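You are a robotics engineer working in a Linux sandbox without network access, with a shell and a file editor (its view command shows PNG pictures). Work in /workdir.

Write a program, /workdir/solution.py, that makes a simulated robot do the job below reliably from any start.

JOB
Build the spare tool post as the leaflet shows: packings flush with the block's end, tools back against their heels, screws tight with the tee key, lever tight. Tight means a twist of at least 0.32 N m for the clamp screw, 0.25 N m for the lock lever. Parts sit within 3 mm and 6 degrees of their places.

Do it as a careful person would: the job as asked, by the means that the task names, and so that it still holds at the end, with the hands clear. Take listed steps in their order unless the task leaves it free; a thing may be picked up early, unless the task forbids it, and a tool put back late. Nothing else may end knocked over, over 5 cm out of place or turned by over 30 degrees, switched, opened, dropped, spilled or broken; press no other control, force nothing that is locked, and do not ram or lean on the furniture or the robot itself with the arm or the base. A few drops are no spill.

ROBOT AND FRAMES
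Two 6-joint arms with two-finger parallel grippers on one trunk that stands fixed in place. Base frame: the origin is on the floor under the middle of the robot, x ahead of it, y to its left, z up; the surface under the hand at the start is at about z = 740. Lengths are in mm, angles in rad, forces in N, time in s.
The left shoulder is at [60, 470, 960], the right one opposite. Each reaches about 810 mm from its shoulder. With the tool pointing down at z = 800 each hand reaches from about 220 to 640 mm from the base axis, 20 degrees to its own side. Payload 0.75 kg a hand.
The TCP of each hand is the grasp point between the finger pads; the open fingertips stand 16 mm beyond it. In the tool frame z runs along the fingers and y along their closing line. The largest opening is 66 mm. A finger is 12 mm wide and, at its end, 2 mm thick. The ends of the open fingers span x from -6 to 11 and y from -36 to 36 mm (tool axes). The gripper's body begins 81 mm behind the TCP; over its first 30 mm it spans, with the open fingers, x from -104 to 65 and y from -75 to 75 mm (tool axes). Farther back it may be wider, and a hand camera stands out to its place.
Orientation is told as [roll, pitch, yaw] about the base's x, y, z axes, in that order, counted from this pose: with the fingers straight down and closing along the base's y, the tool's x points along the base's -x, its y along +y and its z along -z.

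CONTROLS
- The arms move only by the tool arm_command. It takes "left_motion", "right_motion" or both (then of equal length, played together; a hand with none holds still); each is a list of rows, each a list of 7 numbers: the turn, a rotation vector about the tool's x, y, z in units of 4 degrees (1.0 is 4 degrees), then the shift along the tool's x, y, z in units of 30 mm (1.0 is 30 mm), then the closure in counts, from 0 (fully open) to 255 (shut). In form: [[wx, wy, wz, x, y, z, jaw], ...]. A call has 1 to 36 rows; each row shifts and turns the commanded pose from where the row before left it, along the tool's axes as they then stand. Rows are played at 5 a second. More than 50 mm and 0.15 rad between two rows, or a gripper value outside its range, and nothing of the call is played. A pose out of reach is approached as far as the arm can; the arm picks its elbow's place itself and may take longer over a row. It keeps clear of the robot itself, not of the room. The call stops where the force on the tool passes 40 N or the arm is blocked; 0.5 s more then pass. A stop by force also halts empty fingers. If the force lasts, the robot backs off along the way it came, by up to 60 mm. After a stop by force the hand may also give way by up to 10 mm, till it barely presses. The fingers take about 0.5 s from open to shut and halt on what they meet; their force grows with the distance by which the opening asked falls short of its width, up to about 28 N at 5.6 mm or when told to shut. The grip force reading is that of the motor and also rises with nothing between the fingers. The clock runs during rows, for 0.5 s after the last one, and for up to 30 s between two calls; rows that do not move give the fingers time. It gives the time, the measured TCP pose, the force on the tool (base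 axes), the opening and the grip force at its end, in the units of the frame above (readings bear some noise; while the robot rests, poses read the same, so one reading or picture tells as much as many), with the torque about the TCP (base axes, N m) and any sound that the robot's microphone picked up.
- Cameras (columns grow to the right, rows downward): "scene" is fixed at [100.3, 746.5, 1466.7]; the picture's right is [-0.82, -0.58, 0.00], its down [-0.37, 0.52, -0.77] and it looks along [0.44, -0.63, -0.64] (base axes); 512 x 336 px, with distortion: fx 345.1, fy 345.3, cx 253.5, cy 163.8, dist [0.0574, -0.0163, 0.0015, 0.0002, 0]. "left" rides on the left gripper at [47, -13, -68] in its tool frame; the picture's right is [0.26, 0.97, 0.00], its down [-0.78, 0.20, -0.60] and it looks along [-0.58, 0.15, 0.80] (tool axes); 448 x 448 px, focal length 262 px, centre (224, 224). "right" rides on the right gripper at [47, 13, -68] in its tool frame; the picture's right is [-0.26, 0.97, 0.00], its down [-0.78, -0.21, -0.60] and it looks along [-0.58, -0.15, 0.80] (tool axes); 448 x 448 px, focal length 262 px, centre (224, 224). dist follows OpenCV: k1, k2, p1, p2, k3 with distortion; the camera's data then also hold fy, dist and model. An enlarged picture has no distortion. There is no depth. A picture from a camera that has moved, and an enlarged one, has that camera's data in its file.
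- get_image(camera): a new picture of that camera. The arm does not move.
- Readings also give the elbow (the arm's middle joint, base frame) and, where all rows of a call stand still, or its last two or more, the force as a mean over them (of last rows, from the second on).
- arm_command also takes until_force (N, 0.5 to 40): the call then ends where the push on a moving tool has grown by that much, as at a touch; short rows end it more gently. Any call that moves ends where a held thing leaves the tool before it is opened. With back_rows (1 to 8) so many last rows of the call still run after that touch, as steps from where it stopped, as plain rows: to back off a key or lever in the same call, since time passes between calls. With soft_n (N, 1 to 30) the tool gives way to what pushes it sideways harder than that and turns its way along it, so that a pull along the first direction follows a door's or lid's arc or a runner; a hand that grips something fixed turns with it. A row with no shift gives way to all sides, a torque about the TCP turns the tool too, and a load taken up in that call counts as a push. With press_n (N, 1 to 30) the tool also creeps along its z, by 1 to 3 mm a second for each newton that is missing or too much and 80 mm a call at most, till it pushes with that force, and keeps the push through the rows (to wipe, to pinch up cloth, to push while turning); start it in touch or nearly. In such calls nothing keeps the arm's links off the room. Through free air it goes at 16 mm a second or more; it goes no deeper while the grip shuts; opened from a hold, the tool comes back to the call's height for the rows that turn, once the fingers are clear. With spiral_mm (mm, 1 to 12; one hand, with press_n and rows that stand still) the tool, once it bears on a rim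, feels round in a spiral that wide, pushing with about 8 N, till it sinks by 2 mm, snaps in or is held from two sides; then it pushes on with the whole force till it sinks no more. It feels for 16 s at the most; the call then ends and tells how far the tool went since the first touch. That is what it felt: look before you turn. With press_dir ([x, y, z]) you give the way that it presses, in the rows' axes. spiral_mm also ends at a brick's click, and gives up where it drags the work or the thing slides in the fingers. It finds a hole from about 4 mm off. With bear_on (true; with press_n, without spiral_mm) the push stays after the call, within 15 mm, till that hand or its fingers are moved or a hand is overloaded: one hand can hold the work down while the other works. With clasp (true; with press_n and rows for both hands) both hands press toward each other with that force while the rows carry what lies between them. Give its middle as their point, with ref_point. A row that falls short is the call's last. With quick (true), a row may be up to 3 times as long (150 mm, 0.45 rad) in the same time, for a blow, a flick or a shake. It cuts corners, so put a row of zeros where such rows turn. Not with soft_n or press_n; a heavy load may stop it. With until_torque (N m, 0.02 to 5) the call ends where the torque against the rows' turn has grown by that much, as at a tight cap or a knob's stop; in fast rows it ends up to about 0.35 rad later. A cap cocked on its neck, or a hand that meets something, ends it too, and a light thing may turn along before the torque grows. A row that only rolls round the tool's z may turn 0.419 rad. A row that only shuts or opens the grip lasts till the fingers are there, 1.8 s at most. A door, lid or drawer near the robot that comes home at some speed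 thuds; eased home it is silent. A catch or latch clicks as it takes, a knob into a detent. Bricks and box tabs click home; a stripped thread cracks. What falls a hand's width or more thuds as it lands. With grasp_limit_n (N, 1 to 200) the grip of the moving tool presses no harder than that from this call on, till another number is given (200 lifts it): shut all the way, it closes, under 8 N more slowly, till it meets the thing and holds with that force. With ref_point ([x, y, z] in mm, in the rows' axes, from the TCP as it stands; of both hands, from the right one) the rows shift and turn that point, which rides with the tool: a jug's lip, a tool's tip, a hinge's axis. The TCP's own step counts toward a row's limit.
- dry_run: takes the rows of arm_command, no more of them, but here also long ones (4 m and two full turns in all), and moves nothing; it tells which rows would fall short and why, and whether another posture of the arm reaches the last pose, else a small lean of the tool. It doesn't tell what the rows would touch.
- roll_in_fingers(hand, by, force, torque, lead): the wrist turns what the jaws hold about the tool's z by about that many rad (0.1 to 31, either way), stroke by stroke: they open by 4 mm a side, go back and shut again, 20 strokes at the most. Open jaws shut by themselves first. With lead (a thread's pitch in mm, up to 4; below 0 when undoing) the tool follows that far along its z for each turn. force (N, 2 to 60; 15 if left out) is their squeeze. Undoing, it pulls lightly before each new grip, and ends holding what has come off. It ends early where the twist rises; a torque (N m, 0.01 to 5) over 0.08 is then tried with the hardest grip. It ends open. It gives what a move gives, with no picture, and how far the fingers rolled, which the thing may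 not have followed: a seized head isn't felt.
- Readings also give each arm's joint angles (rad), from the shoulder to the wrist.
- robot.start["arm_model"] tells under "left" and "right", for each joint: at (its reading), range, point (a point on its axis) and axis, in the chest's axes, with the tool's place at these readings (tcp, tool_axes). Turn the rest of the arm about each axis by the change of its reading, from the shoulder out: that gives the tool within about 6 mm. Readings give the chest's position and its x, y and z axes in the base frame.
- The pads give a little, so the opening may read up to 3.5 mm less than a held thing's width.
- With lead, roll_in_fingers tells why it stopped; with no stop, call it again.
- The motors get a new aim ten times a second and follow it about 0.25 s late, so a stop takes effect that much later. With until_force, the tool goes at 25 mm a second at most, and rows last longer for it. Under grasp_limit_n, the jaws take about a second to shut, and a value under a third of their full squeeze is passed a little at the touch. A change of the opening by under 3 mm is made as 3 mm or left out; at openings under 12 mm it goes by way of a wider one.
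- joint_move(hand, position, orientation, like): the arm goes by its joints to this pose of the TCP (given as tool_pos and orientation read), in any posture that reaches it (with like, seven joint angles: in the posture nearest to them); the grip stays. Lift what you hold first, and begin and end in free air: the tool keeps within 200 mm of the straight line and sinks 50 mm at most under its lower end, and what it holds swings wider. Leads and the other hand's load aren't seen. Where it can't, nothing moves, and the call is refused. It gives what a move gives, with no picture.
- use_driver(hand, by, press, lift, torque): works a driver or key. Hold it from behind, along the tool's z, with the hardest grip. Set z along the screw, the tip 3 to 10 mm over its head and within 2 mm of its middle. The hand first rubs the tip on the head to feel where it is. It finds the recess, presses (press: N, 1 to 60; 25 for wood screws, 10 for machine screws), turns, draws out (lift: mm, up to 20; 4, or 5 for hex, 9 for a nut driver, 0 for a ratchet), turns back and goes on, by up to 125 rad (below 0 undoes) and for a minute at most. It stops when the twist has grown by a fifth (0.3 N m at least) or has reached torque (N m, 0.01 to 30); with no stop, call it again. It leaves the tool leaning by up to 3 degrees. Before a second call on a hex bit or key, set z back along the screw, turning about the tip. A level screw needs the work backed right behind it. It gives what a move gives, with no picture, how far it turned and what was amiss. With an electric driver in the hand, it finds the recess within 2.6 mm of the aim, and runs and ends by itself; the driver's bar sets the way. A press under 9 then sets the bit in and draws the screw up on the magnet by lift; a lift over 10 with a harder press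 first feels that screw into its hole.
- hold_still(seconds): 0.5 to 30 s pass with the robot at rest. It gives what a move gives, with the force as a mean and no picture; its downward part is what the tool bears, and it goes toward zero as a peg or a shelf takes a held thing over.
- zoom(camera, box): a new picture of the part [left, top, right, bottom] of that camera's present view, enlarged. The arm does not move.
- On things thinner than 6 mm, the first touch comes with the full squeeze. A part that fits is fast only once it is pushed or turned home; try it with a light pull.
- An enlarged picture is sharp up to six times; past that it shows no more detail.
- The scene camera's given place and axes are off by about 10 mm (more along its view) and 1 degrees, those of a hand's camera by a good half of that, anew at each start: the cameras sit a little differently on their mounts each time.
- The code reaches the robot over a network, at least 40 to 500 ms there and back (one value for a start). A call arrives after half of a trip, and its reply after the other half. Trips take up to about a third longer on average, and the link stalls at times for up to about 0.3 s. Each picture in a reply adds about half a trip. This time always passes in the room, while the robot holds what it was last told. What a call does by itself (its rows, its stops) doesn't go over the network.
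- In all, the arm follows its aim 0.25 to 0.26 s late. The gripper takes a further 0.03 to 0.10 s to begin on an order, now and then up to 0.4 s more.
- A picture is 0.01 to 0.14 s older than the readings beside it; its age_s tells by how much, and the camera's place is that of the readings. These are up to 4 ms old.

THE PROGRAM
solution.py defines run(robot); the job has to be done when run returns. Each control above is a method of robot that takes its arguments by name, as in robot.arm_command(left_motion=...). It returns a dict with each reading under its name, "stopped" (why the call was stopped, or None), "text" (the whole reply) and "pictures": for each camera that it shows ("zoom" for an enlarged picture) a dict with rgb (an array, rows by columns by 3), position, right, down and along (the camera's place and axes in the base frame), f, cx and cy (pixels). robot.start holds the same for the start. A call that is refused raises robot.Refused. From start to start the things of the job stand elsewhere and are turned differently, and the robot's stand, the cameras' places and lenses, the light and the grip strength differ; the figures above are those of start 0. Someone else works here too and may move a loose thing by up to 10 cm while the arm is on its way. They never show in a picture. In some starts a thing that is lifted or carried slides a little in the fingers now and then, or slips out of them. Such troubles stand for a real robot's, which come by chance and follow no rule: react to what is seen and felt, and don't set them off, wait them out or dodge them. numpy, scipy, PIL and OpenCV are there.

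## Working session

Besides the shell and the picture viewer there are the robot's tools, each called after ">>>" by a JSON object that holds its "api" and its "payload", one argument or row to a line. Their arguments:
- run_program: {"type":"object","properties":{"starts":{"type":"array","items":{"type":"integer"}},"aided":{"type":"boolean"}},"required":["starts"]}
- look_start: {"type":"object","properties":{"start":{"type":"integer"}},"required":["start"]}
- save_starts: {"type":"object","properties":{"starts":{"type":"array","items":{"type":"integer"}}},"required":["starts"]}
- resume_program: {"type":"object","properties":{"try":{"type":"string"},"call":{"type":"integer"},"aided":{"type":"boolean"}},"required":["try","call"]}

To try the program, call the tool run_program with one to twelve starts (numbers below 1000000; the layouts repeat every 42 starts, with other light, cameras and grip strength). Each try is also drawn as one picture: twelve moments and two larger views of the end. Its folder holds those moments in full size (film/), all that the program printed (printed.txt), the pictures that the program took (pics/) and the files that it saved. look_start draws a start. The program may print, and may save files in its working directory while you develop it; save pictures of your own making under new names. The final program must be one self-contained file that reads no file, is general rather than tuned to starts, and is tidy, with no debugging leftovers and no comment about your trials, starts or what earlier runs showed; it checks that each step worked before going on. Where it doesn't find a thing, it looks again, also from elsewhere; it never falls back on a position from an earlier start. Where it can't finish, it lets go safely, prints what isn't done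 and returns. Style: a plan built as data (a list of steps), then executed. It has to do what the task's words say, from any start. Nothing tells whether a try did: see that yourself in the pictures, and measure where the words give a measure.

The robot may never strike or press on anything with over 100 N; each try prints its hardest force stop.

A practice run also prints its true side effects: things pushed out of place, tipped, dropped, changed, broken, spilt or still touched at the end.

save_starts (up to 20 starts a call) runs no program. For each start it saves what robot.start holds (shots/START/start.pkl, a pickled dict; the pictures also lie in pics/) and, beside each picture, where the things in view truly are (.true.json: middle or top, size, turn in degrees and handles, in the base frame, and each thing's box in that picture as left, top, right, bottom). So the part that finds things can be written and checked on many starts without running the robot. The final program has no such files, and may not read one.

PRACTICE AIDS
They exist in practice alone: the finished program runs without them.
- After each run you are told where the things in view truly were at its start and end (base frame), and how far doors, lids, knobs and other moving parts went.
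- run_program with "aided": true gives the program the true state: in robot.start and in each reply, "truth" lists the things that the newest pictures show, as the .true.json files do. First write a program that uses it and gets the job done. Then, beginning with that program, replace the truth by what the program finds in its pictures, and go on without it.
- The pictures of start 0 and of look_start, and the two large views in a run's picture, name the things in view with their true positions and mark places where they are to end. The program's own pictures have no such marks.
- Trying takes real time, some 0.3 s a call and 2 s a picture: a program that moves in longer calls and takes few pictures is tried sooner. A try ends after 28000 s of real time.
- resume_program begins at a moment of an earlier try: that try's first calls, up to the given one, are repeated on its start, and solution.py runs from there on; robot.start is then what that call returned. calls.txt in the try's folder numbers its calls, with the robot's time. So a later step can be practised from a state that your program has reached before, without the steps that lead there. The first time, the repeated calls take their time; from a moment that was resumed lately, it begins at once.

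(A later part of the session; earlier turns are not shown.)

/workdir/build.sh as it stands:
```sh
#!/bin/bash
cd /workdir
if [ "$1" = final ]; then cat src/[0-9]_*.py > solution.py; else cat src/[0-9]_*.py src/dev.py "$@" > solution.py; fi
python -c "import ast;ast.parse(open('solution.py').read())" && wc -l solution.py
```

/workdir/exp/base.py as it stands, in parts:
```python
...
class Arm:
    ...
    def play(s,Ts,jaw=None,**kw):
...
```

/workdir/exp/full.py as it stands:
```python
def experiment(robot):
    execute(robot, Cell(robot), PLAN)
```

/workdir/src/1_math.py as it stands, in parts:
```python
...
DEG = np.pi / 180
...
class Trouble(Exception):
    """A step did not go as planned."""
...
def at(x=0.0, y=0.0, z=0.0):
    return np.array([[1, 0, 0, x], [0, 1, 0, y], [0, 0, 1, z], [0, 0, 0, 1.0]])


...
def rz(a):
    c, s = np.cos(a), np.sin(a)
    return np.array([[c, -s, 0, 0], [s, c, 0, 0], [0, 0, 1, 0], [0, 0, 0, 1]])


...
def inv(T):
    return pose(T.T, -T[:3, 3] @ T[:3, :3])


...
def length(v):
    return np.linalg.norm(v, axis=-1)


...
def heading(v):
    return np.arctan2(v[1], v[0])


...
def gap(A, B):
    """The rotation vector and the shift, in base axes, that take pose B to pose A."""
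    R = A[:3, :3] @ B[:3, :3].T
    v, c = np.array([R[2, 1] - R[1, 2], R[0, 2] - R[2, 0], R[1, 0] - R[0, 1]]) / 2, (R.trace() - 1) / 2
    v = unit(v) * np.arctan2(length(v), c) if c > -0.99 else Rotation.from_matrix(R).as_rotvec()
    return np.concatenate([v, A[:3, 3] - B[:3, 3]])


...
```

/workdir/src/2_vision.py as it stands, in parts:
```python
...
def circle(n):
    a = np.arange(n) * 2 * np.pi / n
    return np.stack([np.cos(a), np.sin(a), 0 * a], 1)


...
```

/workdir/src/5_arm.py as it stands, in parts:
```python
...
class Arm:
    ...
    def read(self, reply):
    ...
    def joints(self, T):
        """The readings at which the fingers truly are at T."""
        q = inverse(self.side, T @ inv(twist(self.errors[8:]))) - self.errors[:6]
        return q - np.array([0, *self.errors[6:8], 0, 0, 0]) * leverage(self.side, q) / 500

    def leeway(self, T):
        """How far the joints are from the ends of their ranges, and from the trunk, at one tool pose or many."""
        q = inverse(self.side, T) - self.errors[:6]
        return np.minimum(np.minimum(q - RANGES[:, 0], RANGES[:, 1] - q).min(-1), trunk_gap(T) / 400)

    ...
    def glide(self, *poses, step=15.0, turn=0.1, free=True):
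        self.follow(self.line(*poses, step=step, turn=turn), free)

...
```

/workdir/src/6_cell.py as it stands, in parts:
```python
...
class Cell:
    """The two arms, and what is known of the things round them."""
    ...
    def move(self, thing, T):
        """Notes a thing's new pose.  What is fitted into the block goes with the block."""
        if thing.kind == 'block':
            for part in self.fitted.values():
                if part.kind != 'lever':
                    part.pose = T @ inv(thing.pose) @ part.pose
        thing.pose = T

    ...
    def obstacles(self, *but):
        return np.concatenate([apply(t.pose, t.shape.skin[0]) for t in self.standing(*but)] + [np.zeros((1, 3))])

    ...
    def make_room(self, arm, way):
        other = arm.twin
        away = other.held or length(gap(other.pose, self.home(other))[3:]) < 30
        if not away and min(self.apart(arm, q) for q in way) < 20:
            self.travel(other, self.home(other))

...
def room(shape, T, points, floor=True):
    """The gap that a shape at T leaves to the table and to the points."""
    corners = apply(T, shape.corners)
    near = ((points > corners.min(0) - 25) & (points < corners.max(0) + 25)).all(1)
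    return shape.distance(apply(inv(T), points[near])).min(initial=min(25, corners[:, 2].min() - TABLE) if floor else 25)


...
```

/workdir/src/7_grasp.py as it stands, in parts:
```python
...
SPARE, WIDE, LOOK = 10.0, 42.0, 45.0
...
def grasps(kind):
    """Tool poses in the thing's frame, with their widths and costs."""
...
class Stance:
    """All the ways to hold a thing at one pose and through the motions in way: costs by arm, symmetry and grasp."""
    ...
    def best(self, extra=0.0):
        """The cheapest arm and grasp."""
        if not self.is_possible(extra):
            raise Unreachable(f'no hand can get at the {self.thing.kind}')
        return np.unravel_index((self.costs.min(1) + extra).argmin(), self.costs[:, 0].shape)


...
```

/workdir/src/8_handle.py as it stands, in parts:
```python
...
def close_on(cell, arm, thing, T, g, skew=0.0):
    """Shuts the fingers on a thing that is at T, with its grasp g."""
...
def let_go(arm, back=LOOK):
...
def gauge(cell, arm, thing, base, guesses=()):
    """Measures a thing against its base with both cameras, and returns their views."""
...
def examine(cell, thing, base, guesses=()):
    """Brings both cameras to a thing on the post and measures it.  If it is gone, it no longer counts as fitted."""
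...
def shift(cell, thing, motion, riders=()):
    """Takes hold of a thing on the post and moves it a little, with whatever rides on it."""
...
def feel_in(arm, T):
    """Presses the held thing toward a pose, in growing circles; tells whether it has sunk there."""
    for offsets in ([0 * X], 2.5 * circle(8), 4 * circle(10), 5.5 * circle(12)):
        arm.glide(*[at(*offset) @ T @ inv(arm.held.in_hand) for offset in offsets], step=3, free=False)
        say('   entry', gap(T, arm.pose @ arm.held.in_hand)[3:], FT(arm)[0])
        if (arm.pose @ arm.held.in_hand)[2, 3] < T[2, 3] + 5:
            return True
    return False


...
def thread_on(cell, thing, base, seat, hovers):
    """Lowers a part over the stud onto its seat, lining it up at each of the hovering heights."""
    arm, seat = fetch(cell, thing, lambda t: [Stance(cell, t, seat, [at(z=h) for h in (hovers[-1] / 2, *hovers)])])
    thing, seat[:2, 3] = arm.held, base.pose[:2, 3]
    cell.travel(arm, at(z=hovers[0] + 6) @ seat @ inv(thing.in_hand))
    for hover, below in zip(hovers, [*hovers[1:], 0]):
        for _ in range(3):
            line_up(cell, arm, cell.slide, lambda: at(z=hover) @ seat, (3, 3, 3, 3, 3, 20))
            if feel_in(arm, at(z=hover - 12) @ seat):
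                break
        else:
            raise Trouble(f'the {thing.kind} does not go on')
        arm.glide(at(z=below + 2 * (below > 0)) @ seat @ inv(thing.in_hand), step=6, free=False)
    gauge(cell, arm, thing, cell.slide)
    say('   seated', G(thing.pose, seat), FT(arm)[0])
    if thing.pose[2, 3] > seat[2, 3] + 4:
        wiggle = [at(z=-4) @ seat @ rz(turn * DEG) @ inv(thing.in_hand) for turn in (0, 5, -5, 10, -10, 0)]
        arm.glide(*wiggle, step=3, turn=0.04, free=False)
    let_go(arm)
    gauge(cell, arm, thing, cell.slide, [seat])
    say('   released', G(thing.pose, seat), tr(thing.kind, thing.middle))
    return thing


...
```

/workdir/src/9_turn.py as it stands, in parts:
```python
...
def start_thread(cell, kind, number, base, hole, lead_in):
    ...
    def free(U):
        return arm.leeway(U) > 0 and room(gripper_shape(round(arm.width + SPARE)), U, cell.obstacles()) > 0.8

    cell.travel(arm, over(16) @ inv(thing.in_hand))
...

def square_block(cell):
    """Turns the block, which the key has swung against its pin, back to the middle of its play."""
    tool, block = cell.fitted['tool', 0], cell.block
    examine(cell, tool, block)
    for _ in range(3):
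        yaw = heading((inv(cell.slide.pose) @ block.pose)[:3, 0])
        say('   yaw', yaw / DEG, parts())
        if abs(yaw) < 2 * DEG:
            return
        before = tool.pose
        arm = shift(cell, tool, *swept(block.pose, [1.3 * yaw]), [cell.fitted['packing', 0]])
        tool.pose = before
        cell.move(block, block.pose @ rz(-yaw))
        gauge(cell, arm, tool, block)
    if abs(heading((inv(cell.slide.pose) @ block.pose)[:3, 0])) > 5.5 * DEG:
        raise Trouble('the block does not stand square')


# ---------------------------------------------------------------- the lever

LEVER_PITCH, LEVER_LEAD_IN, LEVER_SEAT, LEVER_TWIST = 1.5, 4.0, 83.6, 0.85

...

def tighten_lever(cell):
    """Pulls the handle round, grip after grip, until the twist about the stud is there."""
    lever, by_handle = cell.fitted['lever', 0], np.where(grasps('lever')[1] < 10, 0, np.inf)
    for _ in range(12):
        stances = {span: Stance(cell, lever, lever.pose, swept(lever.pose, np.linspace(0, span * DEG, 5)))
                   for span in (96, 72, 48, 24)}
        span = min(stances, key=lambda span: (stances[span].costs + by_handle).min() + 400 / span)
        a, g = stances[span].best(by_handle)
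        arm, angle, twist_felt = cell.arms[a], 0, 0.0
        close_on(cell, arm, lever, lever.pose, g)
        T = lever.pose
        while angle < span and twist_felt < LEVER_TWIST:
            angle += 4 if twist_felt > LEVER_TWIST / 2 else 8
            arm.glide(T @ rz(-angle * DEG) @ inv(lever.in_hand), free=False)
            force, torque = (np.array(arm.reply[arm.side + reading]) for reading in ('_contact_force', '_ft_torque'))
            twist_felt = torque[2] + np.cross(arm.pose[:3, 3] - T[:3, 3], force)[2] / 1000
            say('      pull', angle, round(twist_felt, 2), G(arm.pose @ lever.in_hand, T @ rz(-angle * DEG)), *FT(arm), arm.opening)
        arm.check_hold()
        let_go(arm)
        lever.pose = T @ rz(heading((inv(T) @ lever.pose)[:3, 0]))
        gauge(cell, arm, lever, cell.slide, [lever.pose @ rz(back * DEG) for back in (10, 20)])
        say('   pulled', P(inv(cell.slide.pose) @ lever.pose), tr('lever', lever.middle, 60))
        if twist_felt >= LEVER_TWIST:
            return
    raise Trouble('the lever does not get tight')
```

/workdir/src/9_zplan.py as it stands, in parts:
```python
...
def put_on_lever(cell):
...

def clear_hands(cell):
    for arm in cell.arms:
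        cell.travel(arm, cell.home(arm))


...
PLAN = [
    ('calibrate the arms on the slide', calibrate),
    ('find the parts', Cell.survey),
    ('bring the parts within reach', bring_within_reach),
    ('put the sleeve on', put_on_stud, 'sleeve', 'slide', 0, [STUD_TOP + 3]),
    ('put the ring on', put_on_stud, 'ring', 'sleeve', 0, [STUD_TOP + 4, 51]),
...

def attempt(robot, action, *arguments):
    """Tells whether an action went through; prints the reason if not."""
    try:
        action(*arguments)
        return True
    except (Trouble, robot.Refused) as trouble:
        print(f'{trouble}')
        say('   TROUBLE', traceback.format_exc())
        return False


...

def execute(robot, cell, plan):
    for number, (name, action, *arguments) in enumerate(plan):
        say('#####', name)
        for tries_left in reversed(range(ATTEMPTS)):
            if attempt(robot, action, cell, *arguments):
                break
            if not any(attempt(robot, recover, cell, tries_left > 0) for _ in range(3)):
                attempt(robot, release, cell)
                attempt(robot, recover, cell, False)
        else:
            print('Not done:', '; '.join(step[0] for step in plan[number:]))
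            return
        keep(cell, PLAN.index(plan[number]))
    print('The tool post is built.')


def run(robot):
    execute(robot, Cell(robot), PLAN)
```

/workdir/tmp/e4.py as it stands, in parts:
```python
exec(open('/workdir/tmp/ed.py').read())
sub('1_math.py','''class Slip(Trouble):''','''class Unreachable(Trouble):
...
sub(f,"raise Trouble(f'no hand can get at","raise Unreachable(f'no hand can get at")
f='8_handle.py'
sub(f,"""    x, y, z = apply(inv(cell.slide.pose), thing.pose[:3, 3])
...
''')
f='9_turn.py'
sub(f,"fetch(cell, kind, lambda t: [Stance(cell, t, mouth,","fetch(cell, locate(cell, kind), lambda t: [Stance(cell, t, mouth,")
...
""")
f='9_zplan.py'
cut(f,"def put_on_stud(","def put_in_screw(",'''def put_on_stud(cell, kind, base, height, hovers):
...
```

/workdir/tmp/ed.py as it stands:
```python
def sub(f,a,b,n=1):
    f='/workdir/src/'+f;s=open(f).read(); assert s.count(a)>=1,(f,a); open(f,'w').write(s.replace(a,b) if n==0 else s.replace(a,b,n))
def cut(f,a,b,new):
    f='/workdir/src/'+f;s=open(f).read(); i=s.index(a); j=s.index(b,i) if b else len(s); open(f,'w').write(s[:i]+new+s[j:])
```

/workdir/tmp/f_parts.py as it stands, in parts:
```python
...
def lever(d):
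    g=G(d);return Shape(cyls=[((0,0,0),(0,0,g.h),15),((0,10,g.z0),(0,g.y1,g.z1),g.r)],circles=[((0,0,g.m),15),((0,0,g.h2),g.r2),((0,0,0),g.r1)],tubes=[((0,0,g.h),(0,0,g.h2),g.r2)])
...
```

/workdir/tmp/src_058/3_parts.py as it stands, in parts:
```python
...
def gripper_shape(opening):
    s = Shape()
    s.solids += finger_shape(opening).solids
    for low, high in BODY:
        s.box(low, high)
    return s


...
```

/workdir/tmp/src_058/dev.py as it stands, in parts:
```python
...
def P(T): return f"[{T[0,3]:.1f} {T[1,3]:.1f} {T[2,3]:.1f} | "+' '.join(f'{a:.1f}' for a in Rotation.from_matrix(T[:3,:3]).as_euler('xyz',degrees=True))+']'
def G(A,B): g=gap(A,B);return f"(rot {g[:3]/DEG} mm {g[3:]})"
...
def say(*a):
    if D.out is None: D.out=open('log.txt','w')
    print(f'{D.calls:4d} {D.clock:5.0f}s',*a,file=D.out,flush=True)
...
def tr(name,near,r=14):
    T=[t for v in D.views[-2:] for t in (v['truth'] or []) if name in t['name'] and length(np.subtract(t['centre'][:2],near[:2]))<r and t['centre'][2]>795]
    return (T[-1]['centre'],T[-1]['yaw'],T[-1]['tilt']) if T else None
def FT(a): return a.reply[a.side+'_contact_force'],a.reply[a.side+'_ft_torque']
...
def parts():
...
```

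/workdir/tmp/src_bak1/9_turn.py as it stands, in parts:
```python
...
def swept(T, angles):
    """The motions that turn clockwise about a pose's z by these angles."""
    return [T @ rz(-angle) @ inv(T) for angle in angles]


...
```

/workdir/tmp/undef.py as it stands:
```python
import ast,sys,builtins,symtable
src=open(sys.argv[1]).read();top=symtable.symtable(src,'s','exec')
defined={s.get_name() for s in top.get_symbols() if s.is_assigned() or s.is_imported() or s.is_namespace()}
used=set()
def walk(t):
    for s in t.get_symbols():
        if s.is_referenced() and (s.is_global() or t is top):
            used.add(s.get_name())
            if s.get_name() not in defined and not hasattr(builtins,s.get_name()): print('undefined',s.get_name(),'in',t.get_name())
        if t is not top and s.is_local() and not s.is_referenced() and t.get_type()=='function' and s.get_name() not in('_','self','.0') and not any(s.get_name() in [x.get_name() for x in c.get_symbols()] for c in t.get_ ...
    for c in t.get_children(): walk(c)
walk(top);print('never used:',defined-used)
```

```bash
cd /workdir && cat exp/r.py && python - <<'EOF'
exec(open('/workdir/tmp/ed.py').read())
sub('9_turn.py',"""        return arm.leeway(U) > 0 and room(gripper_shape(round(arm.width + SPARE)), U, cell.obstacles()) > 0.8
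""","""        near = arm.leeway(U) > 0 and abs(arm.joints(U) - arm.q).max() < 1.5
        return near and room(gripper_shape(round(arm.width + SPARE)), U, cell.obstacles()) > 0.8
""")
cut('9_turn.py','def square_block','# ---------------------------------------------------------------- the lever','''def square_block(cell):
    """Turns the block, which the key has swung against its pin, back to the middle of its play."""
    block = cell.block
    examine(cell, cell.fitted['tool', 0], block)
    for tries_left in reversed(range(4)):
        before, yaw = block.pose, heading((inv(cell.slide.pose) @ block.pose)[:3, 0])
        say('   yaw', yaw / DEG, parts())
        if abs(yaw) < (2 if tries_left else 5) * DEG:
            return
        arm = shift(cell, block, *swept(block.pose, [1.2 * yaw]))
        block.pose = before
        cell.move(block, before @ rz(-yaw))
        gauge(cell, arm, block, cell.slide, [before])
    raise Trouble('the block does not stand square')


''')
cut('9_turn.py','def tighten_lever',None,'''def pull_lever(cell, lever):
    """Takes the handle and pulls it round; tells whether it has resisted so that it pries the fingers or holds the arm."""
    by_handle = np.where(grasps('lever')[1] < 10, 0, np.inf)
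    stances = {span: Stance(cell, lever, lever.pose, swept(lever.pose, np.linspace(0, span * DEG, 5)))
               for span in (96, 72, 48, 24)}
    span = min(stances, key=lambda span: (stances[span].costs + by_handle).min() + 400 / span)
    a, g = stances[span].best(by_handle)
    arm, angle, effort = cell.arms[a], 0, 0.0
    close_on(cell, arm, lever, lever.pose, g)
    T, slack = lever.pose, arm.opening
    cell.make_room(arm, [arm.joints(motion @ arm.pose) for motion in stances[span].way])
    while angle < span and effort < 1:
        angle += 4 if effort > 0.3 else 8
        goal = T @ rz(-angle * DEG) @ inv(lever.in_hand)
        arm.glide(goal, free=False)
        effort = max((arm.opening - slack) / LEVER_PRIED, length(gap(goal, arm.pose)[3:5]) / LEVER_LAG)
        say('      pull', angle, round(effort, 2), G(goal, arm.pose), *FT(arm), arm.opening)
    let_go(arm)
    lever.pose = T @ rz(-angle * DEG)
    gauge(cell, arm, lever, cell.slide, [lever.pose @ rz(back * DEG) for back in range(10, angle + 10, 10)])
    say('   pulled', P(inv(cell.slide.pose) @ lever.pose), tr('lever', lever.middle, 60))
    return effort >= 1
''')
sub('9_turn.py',"LEVER_PITCH, LEVER_LEAD_IN, LEVER_SEAT, LEVER_TWIST = 1.5, 4.0, 83.6, 0.85","LEVER_PITCH, LEVER_LEAD_IN, LEVER_SEAT = 1.5, 4.0, 83.6\nLEVER_PRIED, LEVER_LAG = 3.0, 16.0")
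sub('9_zplan.py',"""def clear_hands(cell):""",'''def tighten_lever(cell):
    put_on_lever(cell)
    if not any(pull_lever(cell, cell.fitted['lever', 0]) for _ in range(12)):
        raise Trouble('the lever does not get tight')


def clear_hands(cell):''')
sub('9_zplan.py',"except (Trouble, robot.Refused) as trouble:","except Exception as trouble:")
sub('9_zplan.py',"def attempt(robot, action, *arguments):","def attempt(action, *arguments):")
sub('9_zplan.py','attempt(robot, ','attempt(',0)
sub('9_zplan.py','def execute(robot, cell, plan)','def execute(cell, plan)')
sub('9_zplan.py','execute(robot, Cell(robot), PLAN)','execute(Cell(robot), PLAN)')
sub('8_handle.py',"""    for offsets in ([0 * X], 2.5 * circle(8), 4 * circle(10), 5.5 * circle(12)):
""","""    for offsets in ([0 * X], *[radius * circle(12) for radius in (1.3, 2.6, 4, 5.5)]):
""")
sub('8_handle.py',"[2, 3] < T[2, 3] + 5:\n            return True","[2, 3] < T[2, 3] + 7:\n            return True")
sub('8_handle.py',"at(z=hover - 12) @ seat","at(z=hover - 15) @ seat")
EOF
sed -i 's/execute(robot, /execute(/' exp/full.py exp/r.py; sed -i 's/execute(robot,/execute(/' exp/r.py; cat src/2_vision.py
```

```text
def experiment(robot):
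    c=resume(robot,RUN,STATE)
    k=next(i for i,s in enumerate(PLAN) if s[0]==FROM)
    for a in c.arms:
        p=a.pose;t=D.clock;a.wake(a.pose);say('resync',G(a.pose,p),D.clock-t,a.lead*1000)
    execute(robot,c,PLAN[k:])

# ---------------------------------------------------------------- models and how they are fitted to pictures

class Shape:
    """A union of convex solids, with the edges that a camera sees on them."""

    def __init__(self):
        self.solids, self.lines, self.rims, self.rods, self.sampled = [], [], [], [], {}

    def hull(self, corners, paint='steel'):
        self.solids.append((ConvexHull(corners), paint))
        return self

    def line(self, *corners):
        self.lines += [np.array(pair, float) for pair in zip(corners, corners[1:])]
        return self

    def rim(self, centre, radius, normal=Z):
        self.rims.append((along(normal, centre), radius))
        return self

    def box(self, low, high, paint='steel', edges='xyz'):
        corners = np.array(list(itertools.product(*zip(low, high))), float)
        for a, b in itertools.combinations(corners, 2):
            if (a != b).sum() == 1 and 'xyz'[(a != b).argmax()] in edges:
                self.line(a, b)
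        return self.hull(corners, paint)

    def rounded_box(self, low, high, radius, paint):
        inner = Shape().box(np.add(low, radius), np.subtract(high, radius))
        self.rods += [(along(b - a, a), length(b - a), radius) for a, b in inner.lines]
        bulges = radius * unit(np.array(list(itertools.product((-1, -0.4, 0, 0.4, 1), repeat=3))))
        return self.hull((inner.corners[:, None] + bulges).reshape(-1, 3), paint)

    def rod(self, start, end, radius, paint='steel', rims=(0, 1)):
        T, height = along(np.subtract(end, start), start), length(np.subtract(end, start))
        self.rods.append((T, height, radius))
        self.rims += [(T @ at(z=k * height), radius) for k in rims]
        return self.hull(np.concatenate([apply(T @ at(z=z), radius * circle(16)) for z in (0, height)]), paint)

    def planes(self):
        faces = [np.unique(hull.equations.round(6), axis=0) for hull, _ in self.solids]
        return np.concatenate(faces), np.cumsum([0] + [len(f) for f in faces[:-1]])

    def corners(self):
        return np.concatenate([hull.points[hull.vertices] for hull, _ in self.solids])

    def middle(self):
        return (self.corners.min(0) + self.corners.max(0)) / 2

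    def radius(self):
        return length(self.corners - self.middle).max()

    def skin(self):
        """Points all over the surface, and the paint of each."""
        points, paints = [], []
        for hull, paint in self.solids:
            found, step = [], np.clip(np.cbrt(hull.volume) / 10, 1.5, 5 if self.radius < 200 else 10)
            for triangle in hull.points[hull.simplices]:
                n = int(2 * length(triangle - triangle[[1, 2, 0]]).max() / step) + 1
                i, j = np.triu_indices(n + 1)
                found.append(np.stack([i, j - i, n - j], 1) @ triangle / n)
            found = np.concatenate(found)
            points.append(found[np.unique(np.floor(found / step + 0.01), axis=0, return_index=True)[1]])
            paints += [paint] * len(points[-1])
        return np.concatenate(points), np.array(paints)

    def distance(self, points):
        """How far each point is outside the shape (less than the true distance near corners)."""
        planes, firsts = self.planes
        return np.maximum.reduceat(points @ planes[:, :3].T + planes[:, 3], firsts, 1).min(1)

    def hides(self, eye, points, inset=0.25):
        planes, firsts = self.planes
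        near = points @ planes[:, :3].T + planes[:, 3] + inset
        fall = near - (planes[:, :3] @ eye + planes[:, 3] + inset)
        cut = near / np.where(abs(fall) < 1e-9, 1e-9, fall)
        enter = np.maximum.reduceat(np.where(fall > -1e-9, cut, 0), firsts, 1)
        leave = np.minimum.reduceat(np.where(fall > -1e-9, 1, cut), firsts, 1)
        return (np.maximum(enter, 0) < np.minimum(leave, 1)).any(1)

    def edges(self, eye, step):
        """Points on the edges that the shape itself leaves in sight, and the edges' directions."""
        step = 1.4 ** round(np.log(step) / np.log(1.4))
        if step not in self.sampled:
            pieces = [sample_line(a, b, step) for a, b in self.lines]
            for T, radius in self.rims:
                ring = circle(max(8, int(2 * np.pi * radius / step)))
                pieces.append((apply(T, radius * ring), np.cross(Z, ring) @ T[:3, :3].T))
            self.sampled[step] = [tuple(np.concatenate(part) for part in zip(*pieces))]
        pieces = list(self.sampled[step])
        for T, height, radius in self.rods:
            e = apply(inv(T), eye)
            for side in (-1, 1):
                foot = T @ rz(heading(e) + side * np.arccos(min(1, radius / length(e[:2]))))
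                pieces.append(sample_line(*apply(foot, [[radius, 0, 0], [radius, 0, height]]), step))
        points, directions = (np.concatenate(part) for part in zip(*pieces))
        seen = ~self.hides(eye, points) if self.solids else np.ones(len(points), bool)
        return points[seen], directions[seen]


def circle(n):
    a = np.arange(n) * 2 * np.pi / n
    return np.stack([np.cos(a), np.sin(a), 0 * a], 1)


def sample_line(a, b, step):
    n = max(1, int(length(b - a) / step))
    return a + np.outer((np.arange(n) + 0.5) / n, b - a), np.tile(unit(b - a), (n, 1))


MARGIN = 60
TINTS = {'table': [(0.3, 0.1), (0.45, 0.16)], 'steel': [(0.06, 0.04), (0.14, 0.16)],
         'brass': [(0.23, 0.6), (0.08, 0.4)], 'wood': [(0.28, 0.4)], 'bronze': [(0.52, 0.42), (0.65, 0.6)],
         'green': [(-0.45, 0.4)], 'red': [(0.8, 0.12)]}
PAINTS = [*TINTS, 'dark']


def edge_strength(across, lengthwise):
    g = np.maximum(across - 1.5 * lengthwise, 0) ** 2
    return g / (g + 0.025 ** 2)


class View:
    """A picture with the pose of its camera, and the (shape, pose) pairs that may block its sight."""

    def __init__(self, picture, camera, blockers=()):
        self.rgb, self.f, self.camera, self.blockers = picture['rgb'], picture['f'], camera, list(blockers)
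        self.centre = np.array([picture['cx'], picture['cy']]) - 0.5
        smooth = cv2.GaussianBlur(self.rgb.astype(np.float32), (0, 0), 1.0)
        level = cv2.GaussianBlur(smooth.mean(2), (0, 0), 5)[..., None] + 14
        self.gx, self.gy = (cv2.Sobel(smooth, cv2.CV_32F, *d, scale=1 / 8) / level for d in ((1, 0), (0, 1)))

    def pixels(self, points):
        P = apply(inv(self.camera), points)
        return self.centre + self.f * P[..., :2] / np.maximum(P[..., 2:], 1)

    def ground(self, pixels, height):
        """Where the rays through these pixels meet a level plane."""
        flat = (np.asarray(pixels, float) - self.centre) / self.f
        rays = flat @ self.camera[:3, :2].T + self.camera[:3, 2]
        return self.camera[:3, 3] + rays * (height - self.camera[2, 3]) / np.minimum(rays[..., 2:], -0.05)

    def sees(self, points):
        u, eye = self.pixels(points), self.camera[:3, 3]
        seen = ((u > 2) & (u < len(self.rgb) - 3)).all(1) & ((points - eye) @ self.camera[:3, 2] > 15)
        for shape, T in self.blockers:
            rays, middle = points[seen] - eye, apply(T, shape.middle) - eye
            if (length(np.cross(unit(rays), middle)) < shape.radius).any():
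                seen[seen] = ~shape.hides(apply(inv(T), eye), apply(inv(T), points[seen]))
        return seen

    def outline(self, shape, T, spacing=7):
        """The points of a shape's edges in sight, their pixels and the edges' normals there."""
        eye = apply(inv(T), self.camera[:3, 3])
        points, directions = shape.edges(eye, max(0.5, spacing * length(eye) / self.f))
        points = apply(T, points)
        seen = self.sees(points)
        points, directions = points[seen], directions[seen] @ T[:3, :3].T
        u = self.pixels(points)
        return points, u, unit(self.pixels(points + 0.01 * directions) - u)[:, ::-1] * [1, -1]

    def crossings(self, u, normals, reach):
        """The picture's edges met along each normal: how far away they are and how clear."""
        steps, tangents = np.arange(-reach, reach + 1), normals[:, ::-1] * [1, -1]
        gx = gy = 0
        for aside in (-1.5, 0, 1.5):
            where = ((u + aside * tangents)[:, None] + steps[:, None] * normals[:, None]).astype(np.float32)
            gx, gy = (s + cv2.remap(g, where, None, cv2.INTER_LINEAR) / 3 for s, g in ((gx, self.gx), (gy, self.gy)))
        across, lengthwise = (length(gx * d[:, None, :1] + gy * d[:, None, 1:]) for d in (normals, tangents))
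        a, b, c = across[:, :-2], across[:, 1:-1], across[:, 2:]
        offsets = steps[1:-1] + np.clip((a - c) / np.minimum(2 * (a - 2 * b + c), -1e-9), -0.5, 0.5)
        return offsets, np.where((b >= a) & (b > c), edge_strength(b, lengthwise[:, 1:-1]), 0)

    def edge_maps(self):
        """For eight directions, how near each pixel is to an edge with that normal."""
        maps = []
        for c, s, _ in circle(16)[:8]:
            g = edge_strength(length(self.gx * c + self.gy * s), length(self.gy * c - self.gx * s))
            maps.append(cv2.GaussianBlur(cv2.dilate(g.astype(np.float32), np.ones((3, 3))), (0, 0), 1.5))
        return np.pad(maps, ((0, 0), (MARGIN, MARGIN), (MARGIN, MARGIN)))

    def paints(self):
        """How much each pixel looks like each paint, by the logarithms of red / green and green / blue."""
        logs = np.log(cv2.GaussianBlur(self.rgb.astype(np.float32), (0, 0), 1.0) + 18)
        u, v, level = logs[..., 0] - logs[..., 1], logs[..., 1] - logs[..., 2], logs[..., 0]
        misfit = np.array([np.min([(u - a) ** 2 + (v - b) ** 2 for a, b in tints], 0) for tints in TINTS.values()])
        like = np.exp((misfit.min(0) - misfit) / 0.01)
        like /= like.sum(0)
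        glare = like[1] * (self.rgb[..., 1] > 225) / 2
        like[1:3] += [-glare, glare]
        usual = np.average(level, weights=like[0] + 1e-6)
        return np.dstack([*like, like[1] * np.clip(0.5 + 3 * (usual - level), 0, 1)])

    def silhouette(self, *placed):
        """For each pixel, the number of the paint that the (shape, pose) pairs put there, else 0."""
        mask = np.zeros(self.rgb.shape[:2], np.uint8)
        for shape, T in placed:
            for hull, paint in shape.solids:
                corners = apply(T, hull.points)
                if ((corners - self.camera[:3, 3]) @ self.camera[:3, 2]).max() > 15:
                    outline = cv2.convexHull(np.int32(8 * self.pixels(corners)))
                    cv2.fillConvexPoly(mask, outline, PAINTS.index(paint), shift=3)
        return mask

    def clear(self):
        """The pixels that no blocker covers."""
        return cv2.erode(np.uint8(self.silhouette(*self.blockers) == 0), np.ones((5, 5)), borderValue=0)

    def scale(self, point):
        """Pixels to the mm at a point."""
        return self.f / length(point - self.camera[:3, 3])

    def overlap(self, shape, T):
        """How well a shape covers its paints, and leaves none of them uncovered close by."""
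        mask = self.silhouette((shape, T))
        near = cv2.dilate(mask, np.ones((int(16 * self.scale(apply(T, shape.middle))) | 1,) * 2))
        where = (near > 0) & (self.clear > 0)
        paints, inside = self.paints[where], mask[where] > 0
        like = 0.6 * (1 - paints[:, 0]) + 0.4 * paints[np.arange(len(paints)), np.where(inside, mask[where], near[where])]
        return like[inside].sum() / (inside.sum() + like[~inside].sum() + 1)

    def best_shift(self, shape, T, reach):
        """The shift in pixels that lays a shape's edges best on the picture's, and how well."""
        points, u, normals = self.outline(shape, T, 8)
        total, reach = 0, int(min(reach, MARGIN))
        for (a, b), k in zip(u.round().astype(int) + MARGIN, np.round(heading(normals.T) * 8 / np.pi).astype(int) % 8):
            total = total + self.edge_maps[k, b - reach:b + reach + 1:2, a - reach:a + reach + 1:2]
        if len(u) == 0:
            return np.zeros(2), 0.0
        return np.array(np.unravel_index(total.argmax(), total.shape))[::-1] * 2 - reach, total.max() / (len(u) + 5)

    def slid(self, shape, T, reach, level=False):
        """A pose moved across the picture, or on its level, to where its edges fit best."""
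        middle = apply(T, shape.middle if shape.solids else np.zeros(3))
        shift, _ = self.best_shift(shape, T, reach)
        if level and unit(middle - self.camera[:3, 3])[2] < -0.35:
            return at(*self.ground(self.pixels(middle) + shift, middle[2]) - middle) @ T
        return at(*self.camera[:3, :2] @ shift * apply(inv(self.camera), middle)[2] / self.f) @ T


@dataclass
class Fit:
    pose: np.ndarray
    information: np.ndarray
    score: float
    points: int


def refine(shape, start, prior, views, widths=(8, 5, 3, 2, 1.3, 1), pivot=None):
    """Fits a shape's edges to the views.  The prior tells how well start is known, about the pivot."""
    to_pivot = np.eye(4) if pivot is None else at(*apply(inv(start), pivot))
    first = T = start @ to_pivot
    for width in widths:
        rows, offsets, strengths = [], [], []
        for view in views:
            points, u, normals = view.outline(shape, T @ inv(to_pivot))
            if len(points) < 3:
                continue
            P = apply(inv(view.camera), points)
            pull = view.f / P[:, 2:] * np.c_[normals, -(normals * P[:, :2]).sum(1) / P[:, 2]] @ view.camera[:3, :3].T
            rows.append(np.c_[np.cross(points - T[:3, 3], pull), pull])
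            for store, found in zip((offsets, strengths), view.crossings(u, normals, int(3 * width + 2))):
                store.append(found)
        if sum(map(len, rows)) < 8:
            return Fit(start, np.zeros((6, 6)), 0.0, 0)
        J, offsets, strengths = (np.concatenate(part) for part in (rows, offsets, strengths))
        step, so_far = np.zeros(6), gap(T, first)
        for _ in range(4):
            votes = strengths * np.exp(-0.5 * ((offsets - (J @ step)[:, None]) / width) ** 2)
            total = votes.sum(1)
            weights = total / (total + 0.25) / (2 * width) ** 2
            information = J.T @ (J * weights[:, None])
            wanted = (votes * offsets).sum(1) / (total + 1e-9)
            step = np.linalg.solve(information + prior, J.T @ (weights * wanted) - prior @ so_far)
        T = nudge(T, step)
    score = (strengths * np.exp(-0.5 * ((offsets - (J @ step)[:, None]) / 1.5) ** 2)).max(1).mean()
    return Fit(T @ inv(to_pivot), information, score, len(J))
```

```bash
cd /workdir && ./build.sh exp/full.py && python tmp/undef.py solution.py | head
```

```text
2494 solution.py
unused T in swept
unused u in paints
unused v in paints
unused points in best_shift
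unused corners in both_fingers
unused opening in both_fingers
unused points in guesses
unused weights in guesses
unused middle in confirm
unused views in turned_to_hole
```

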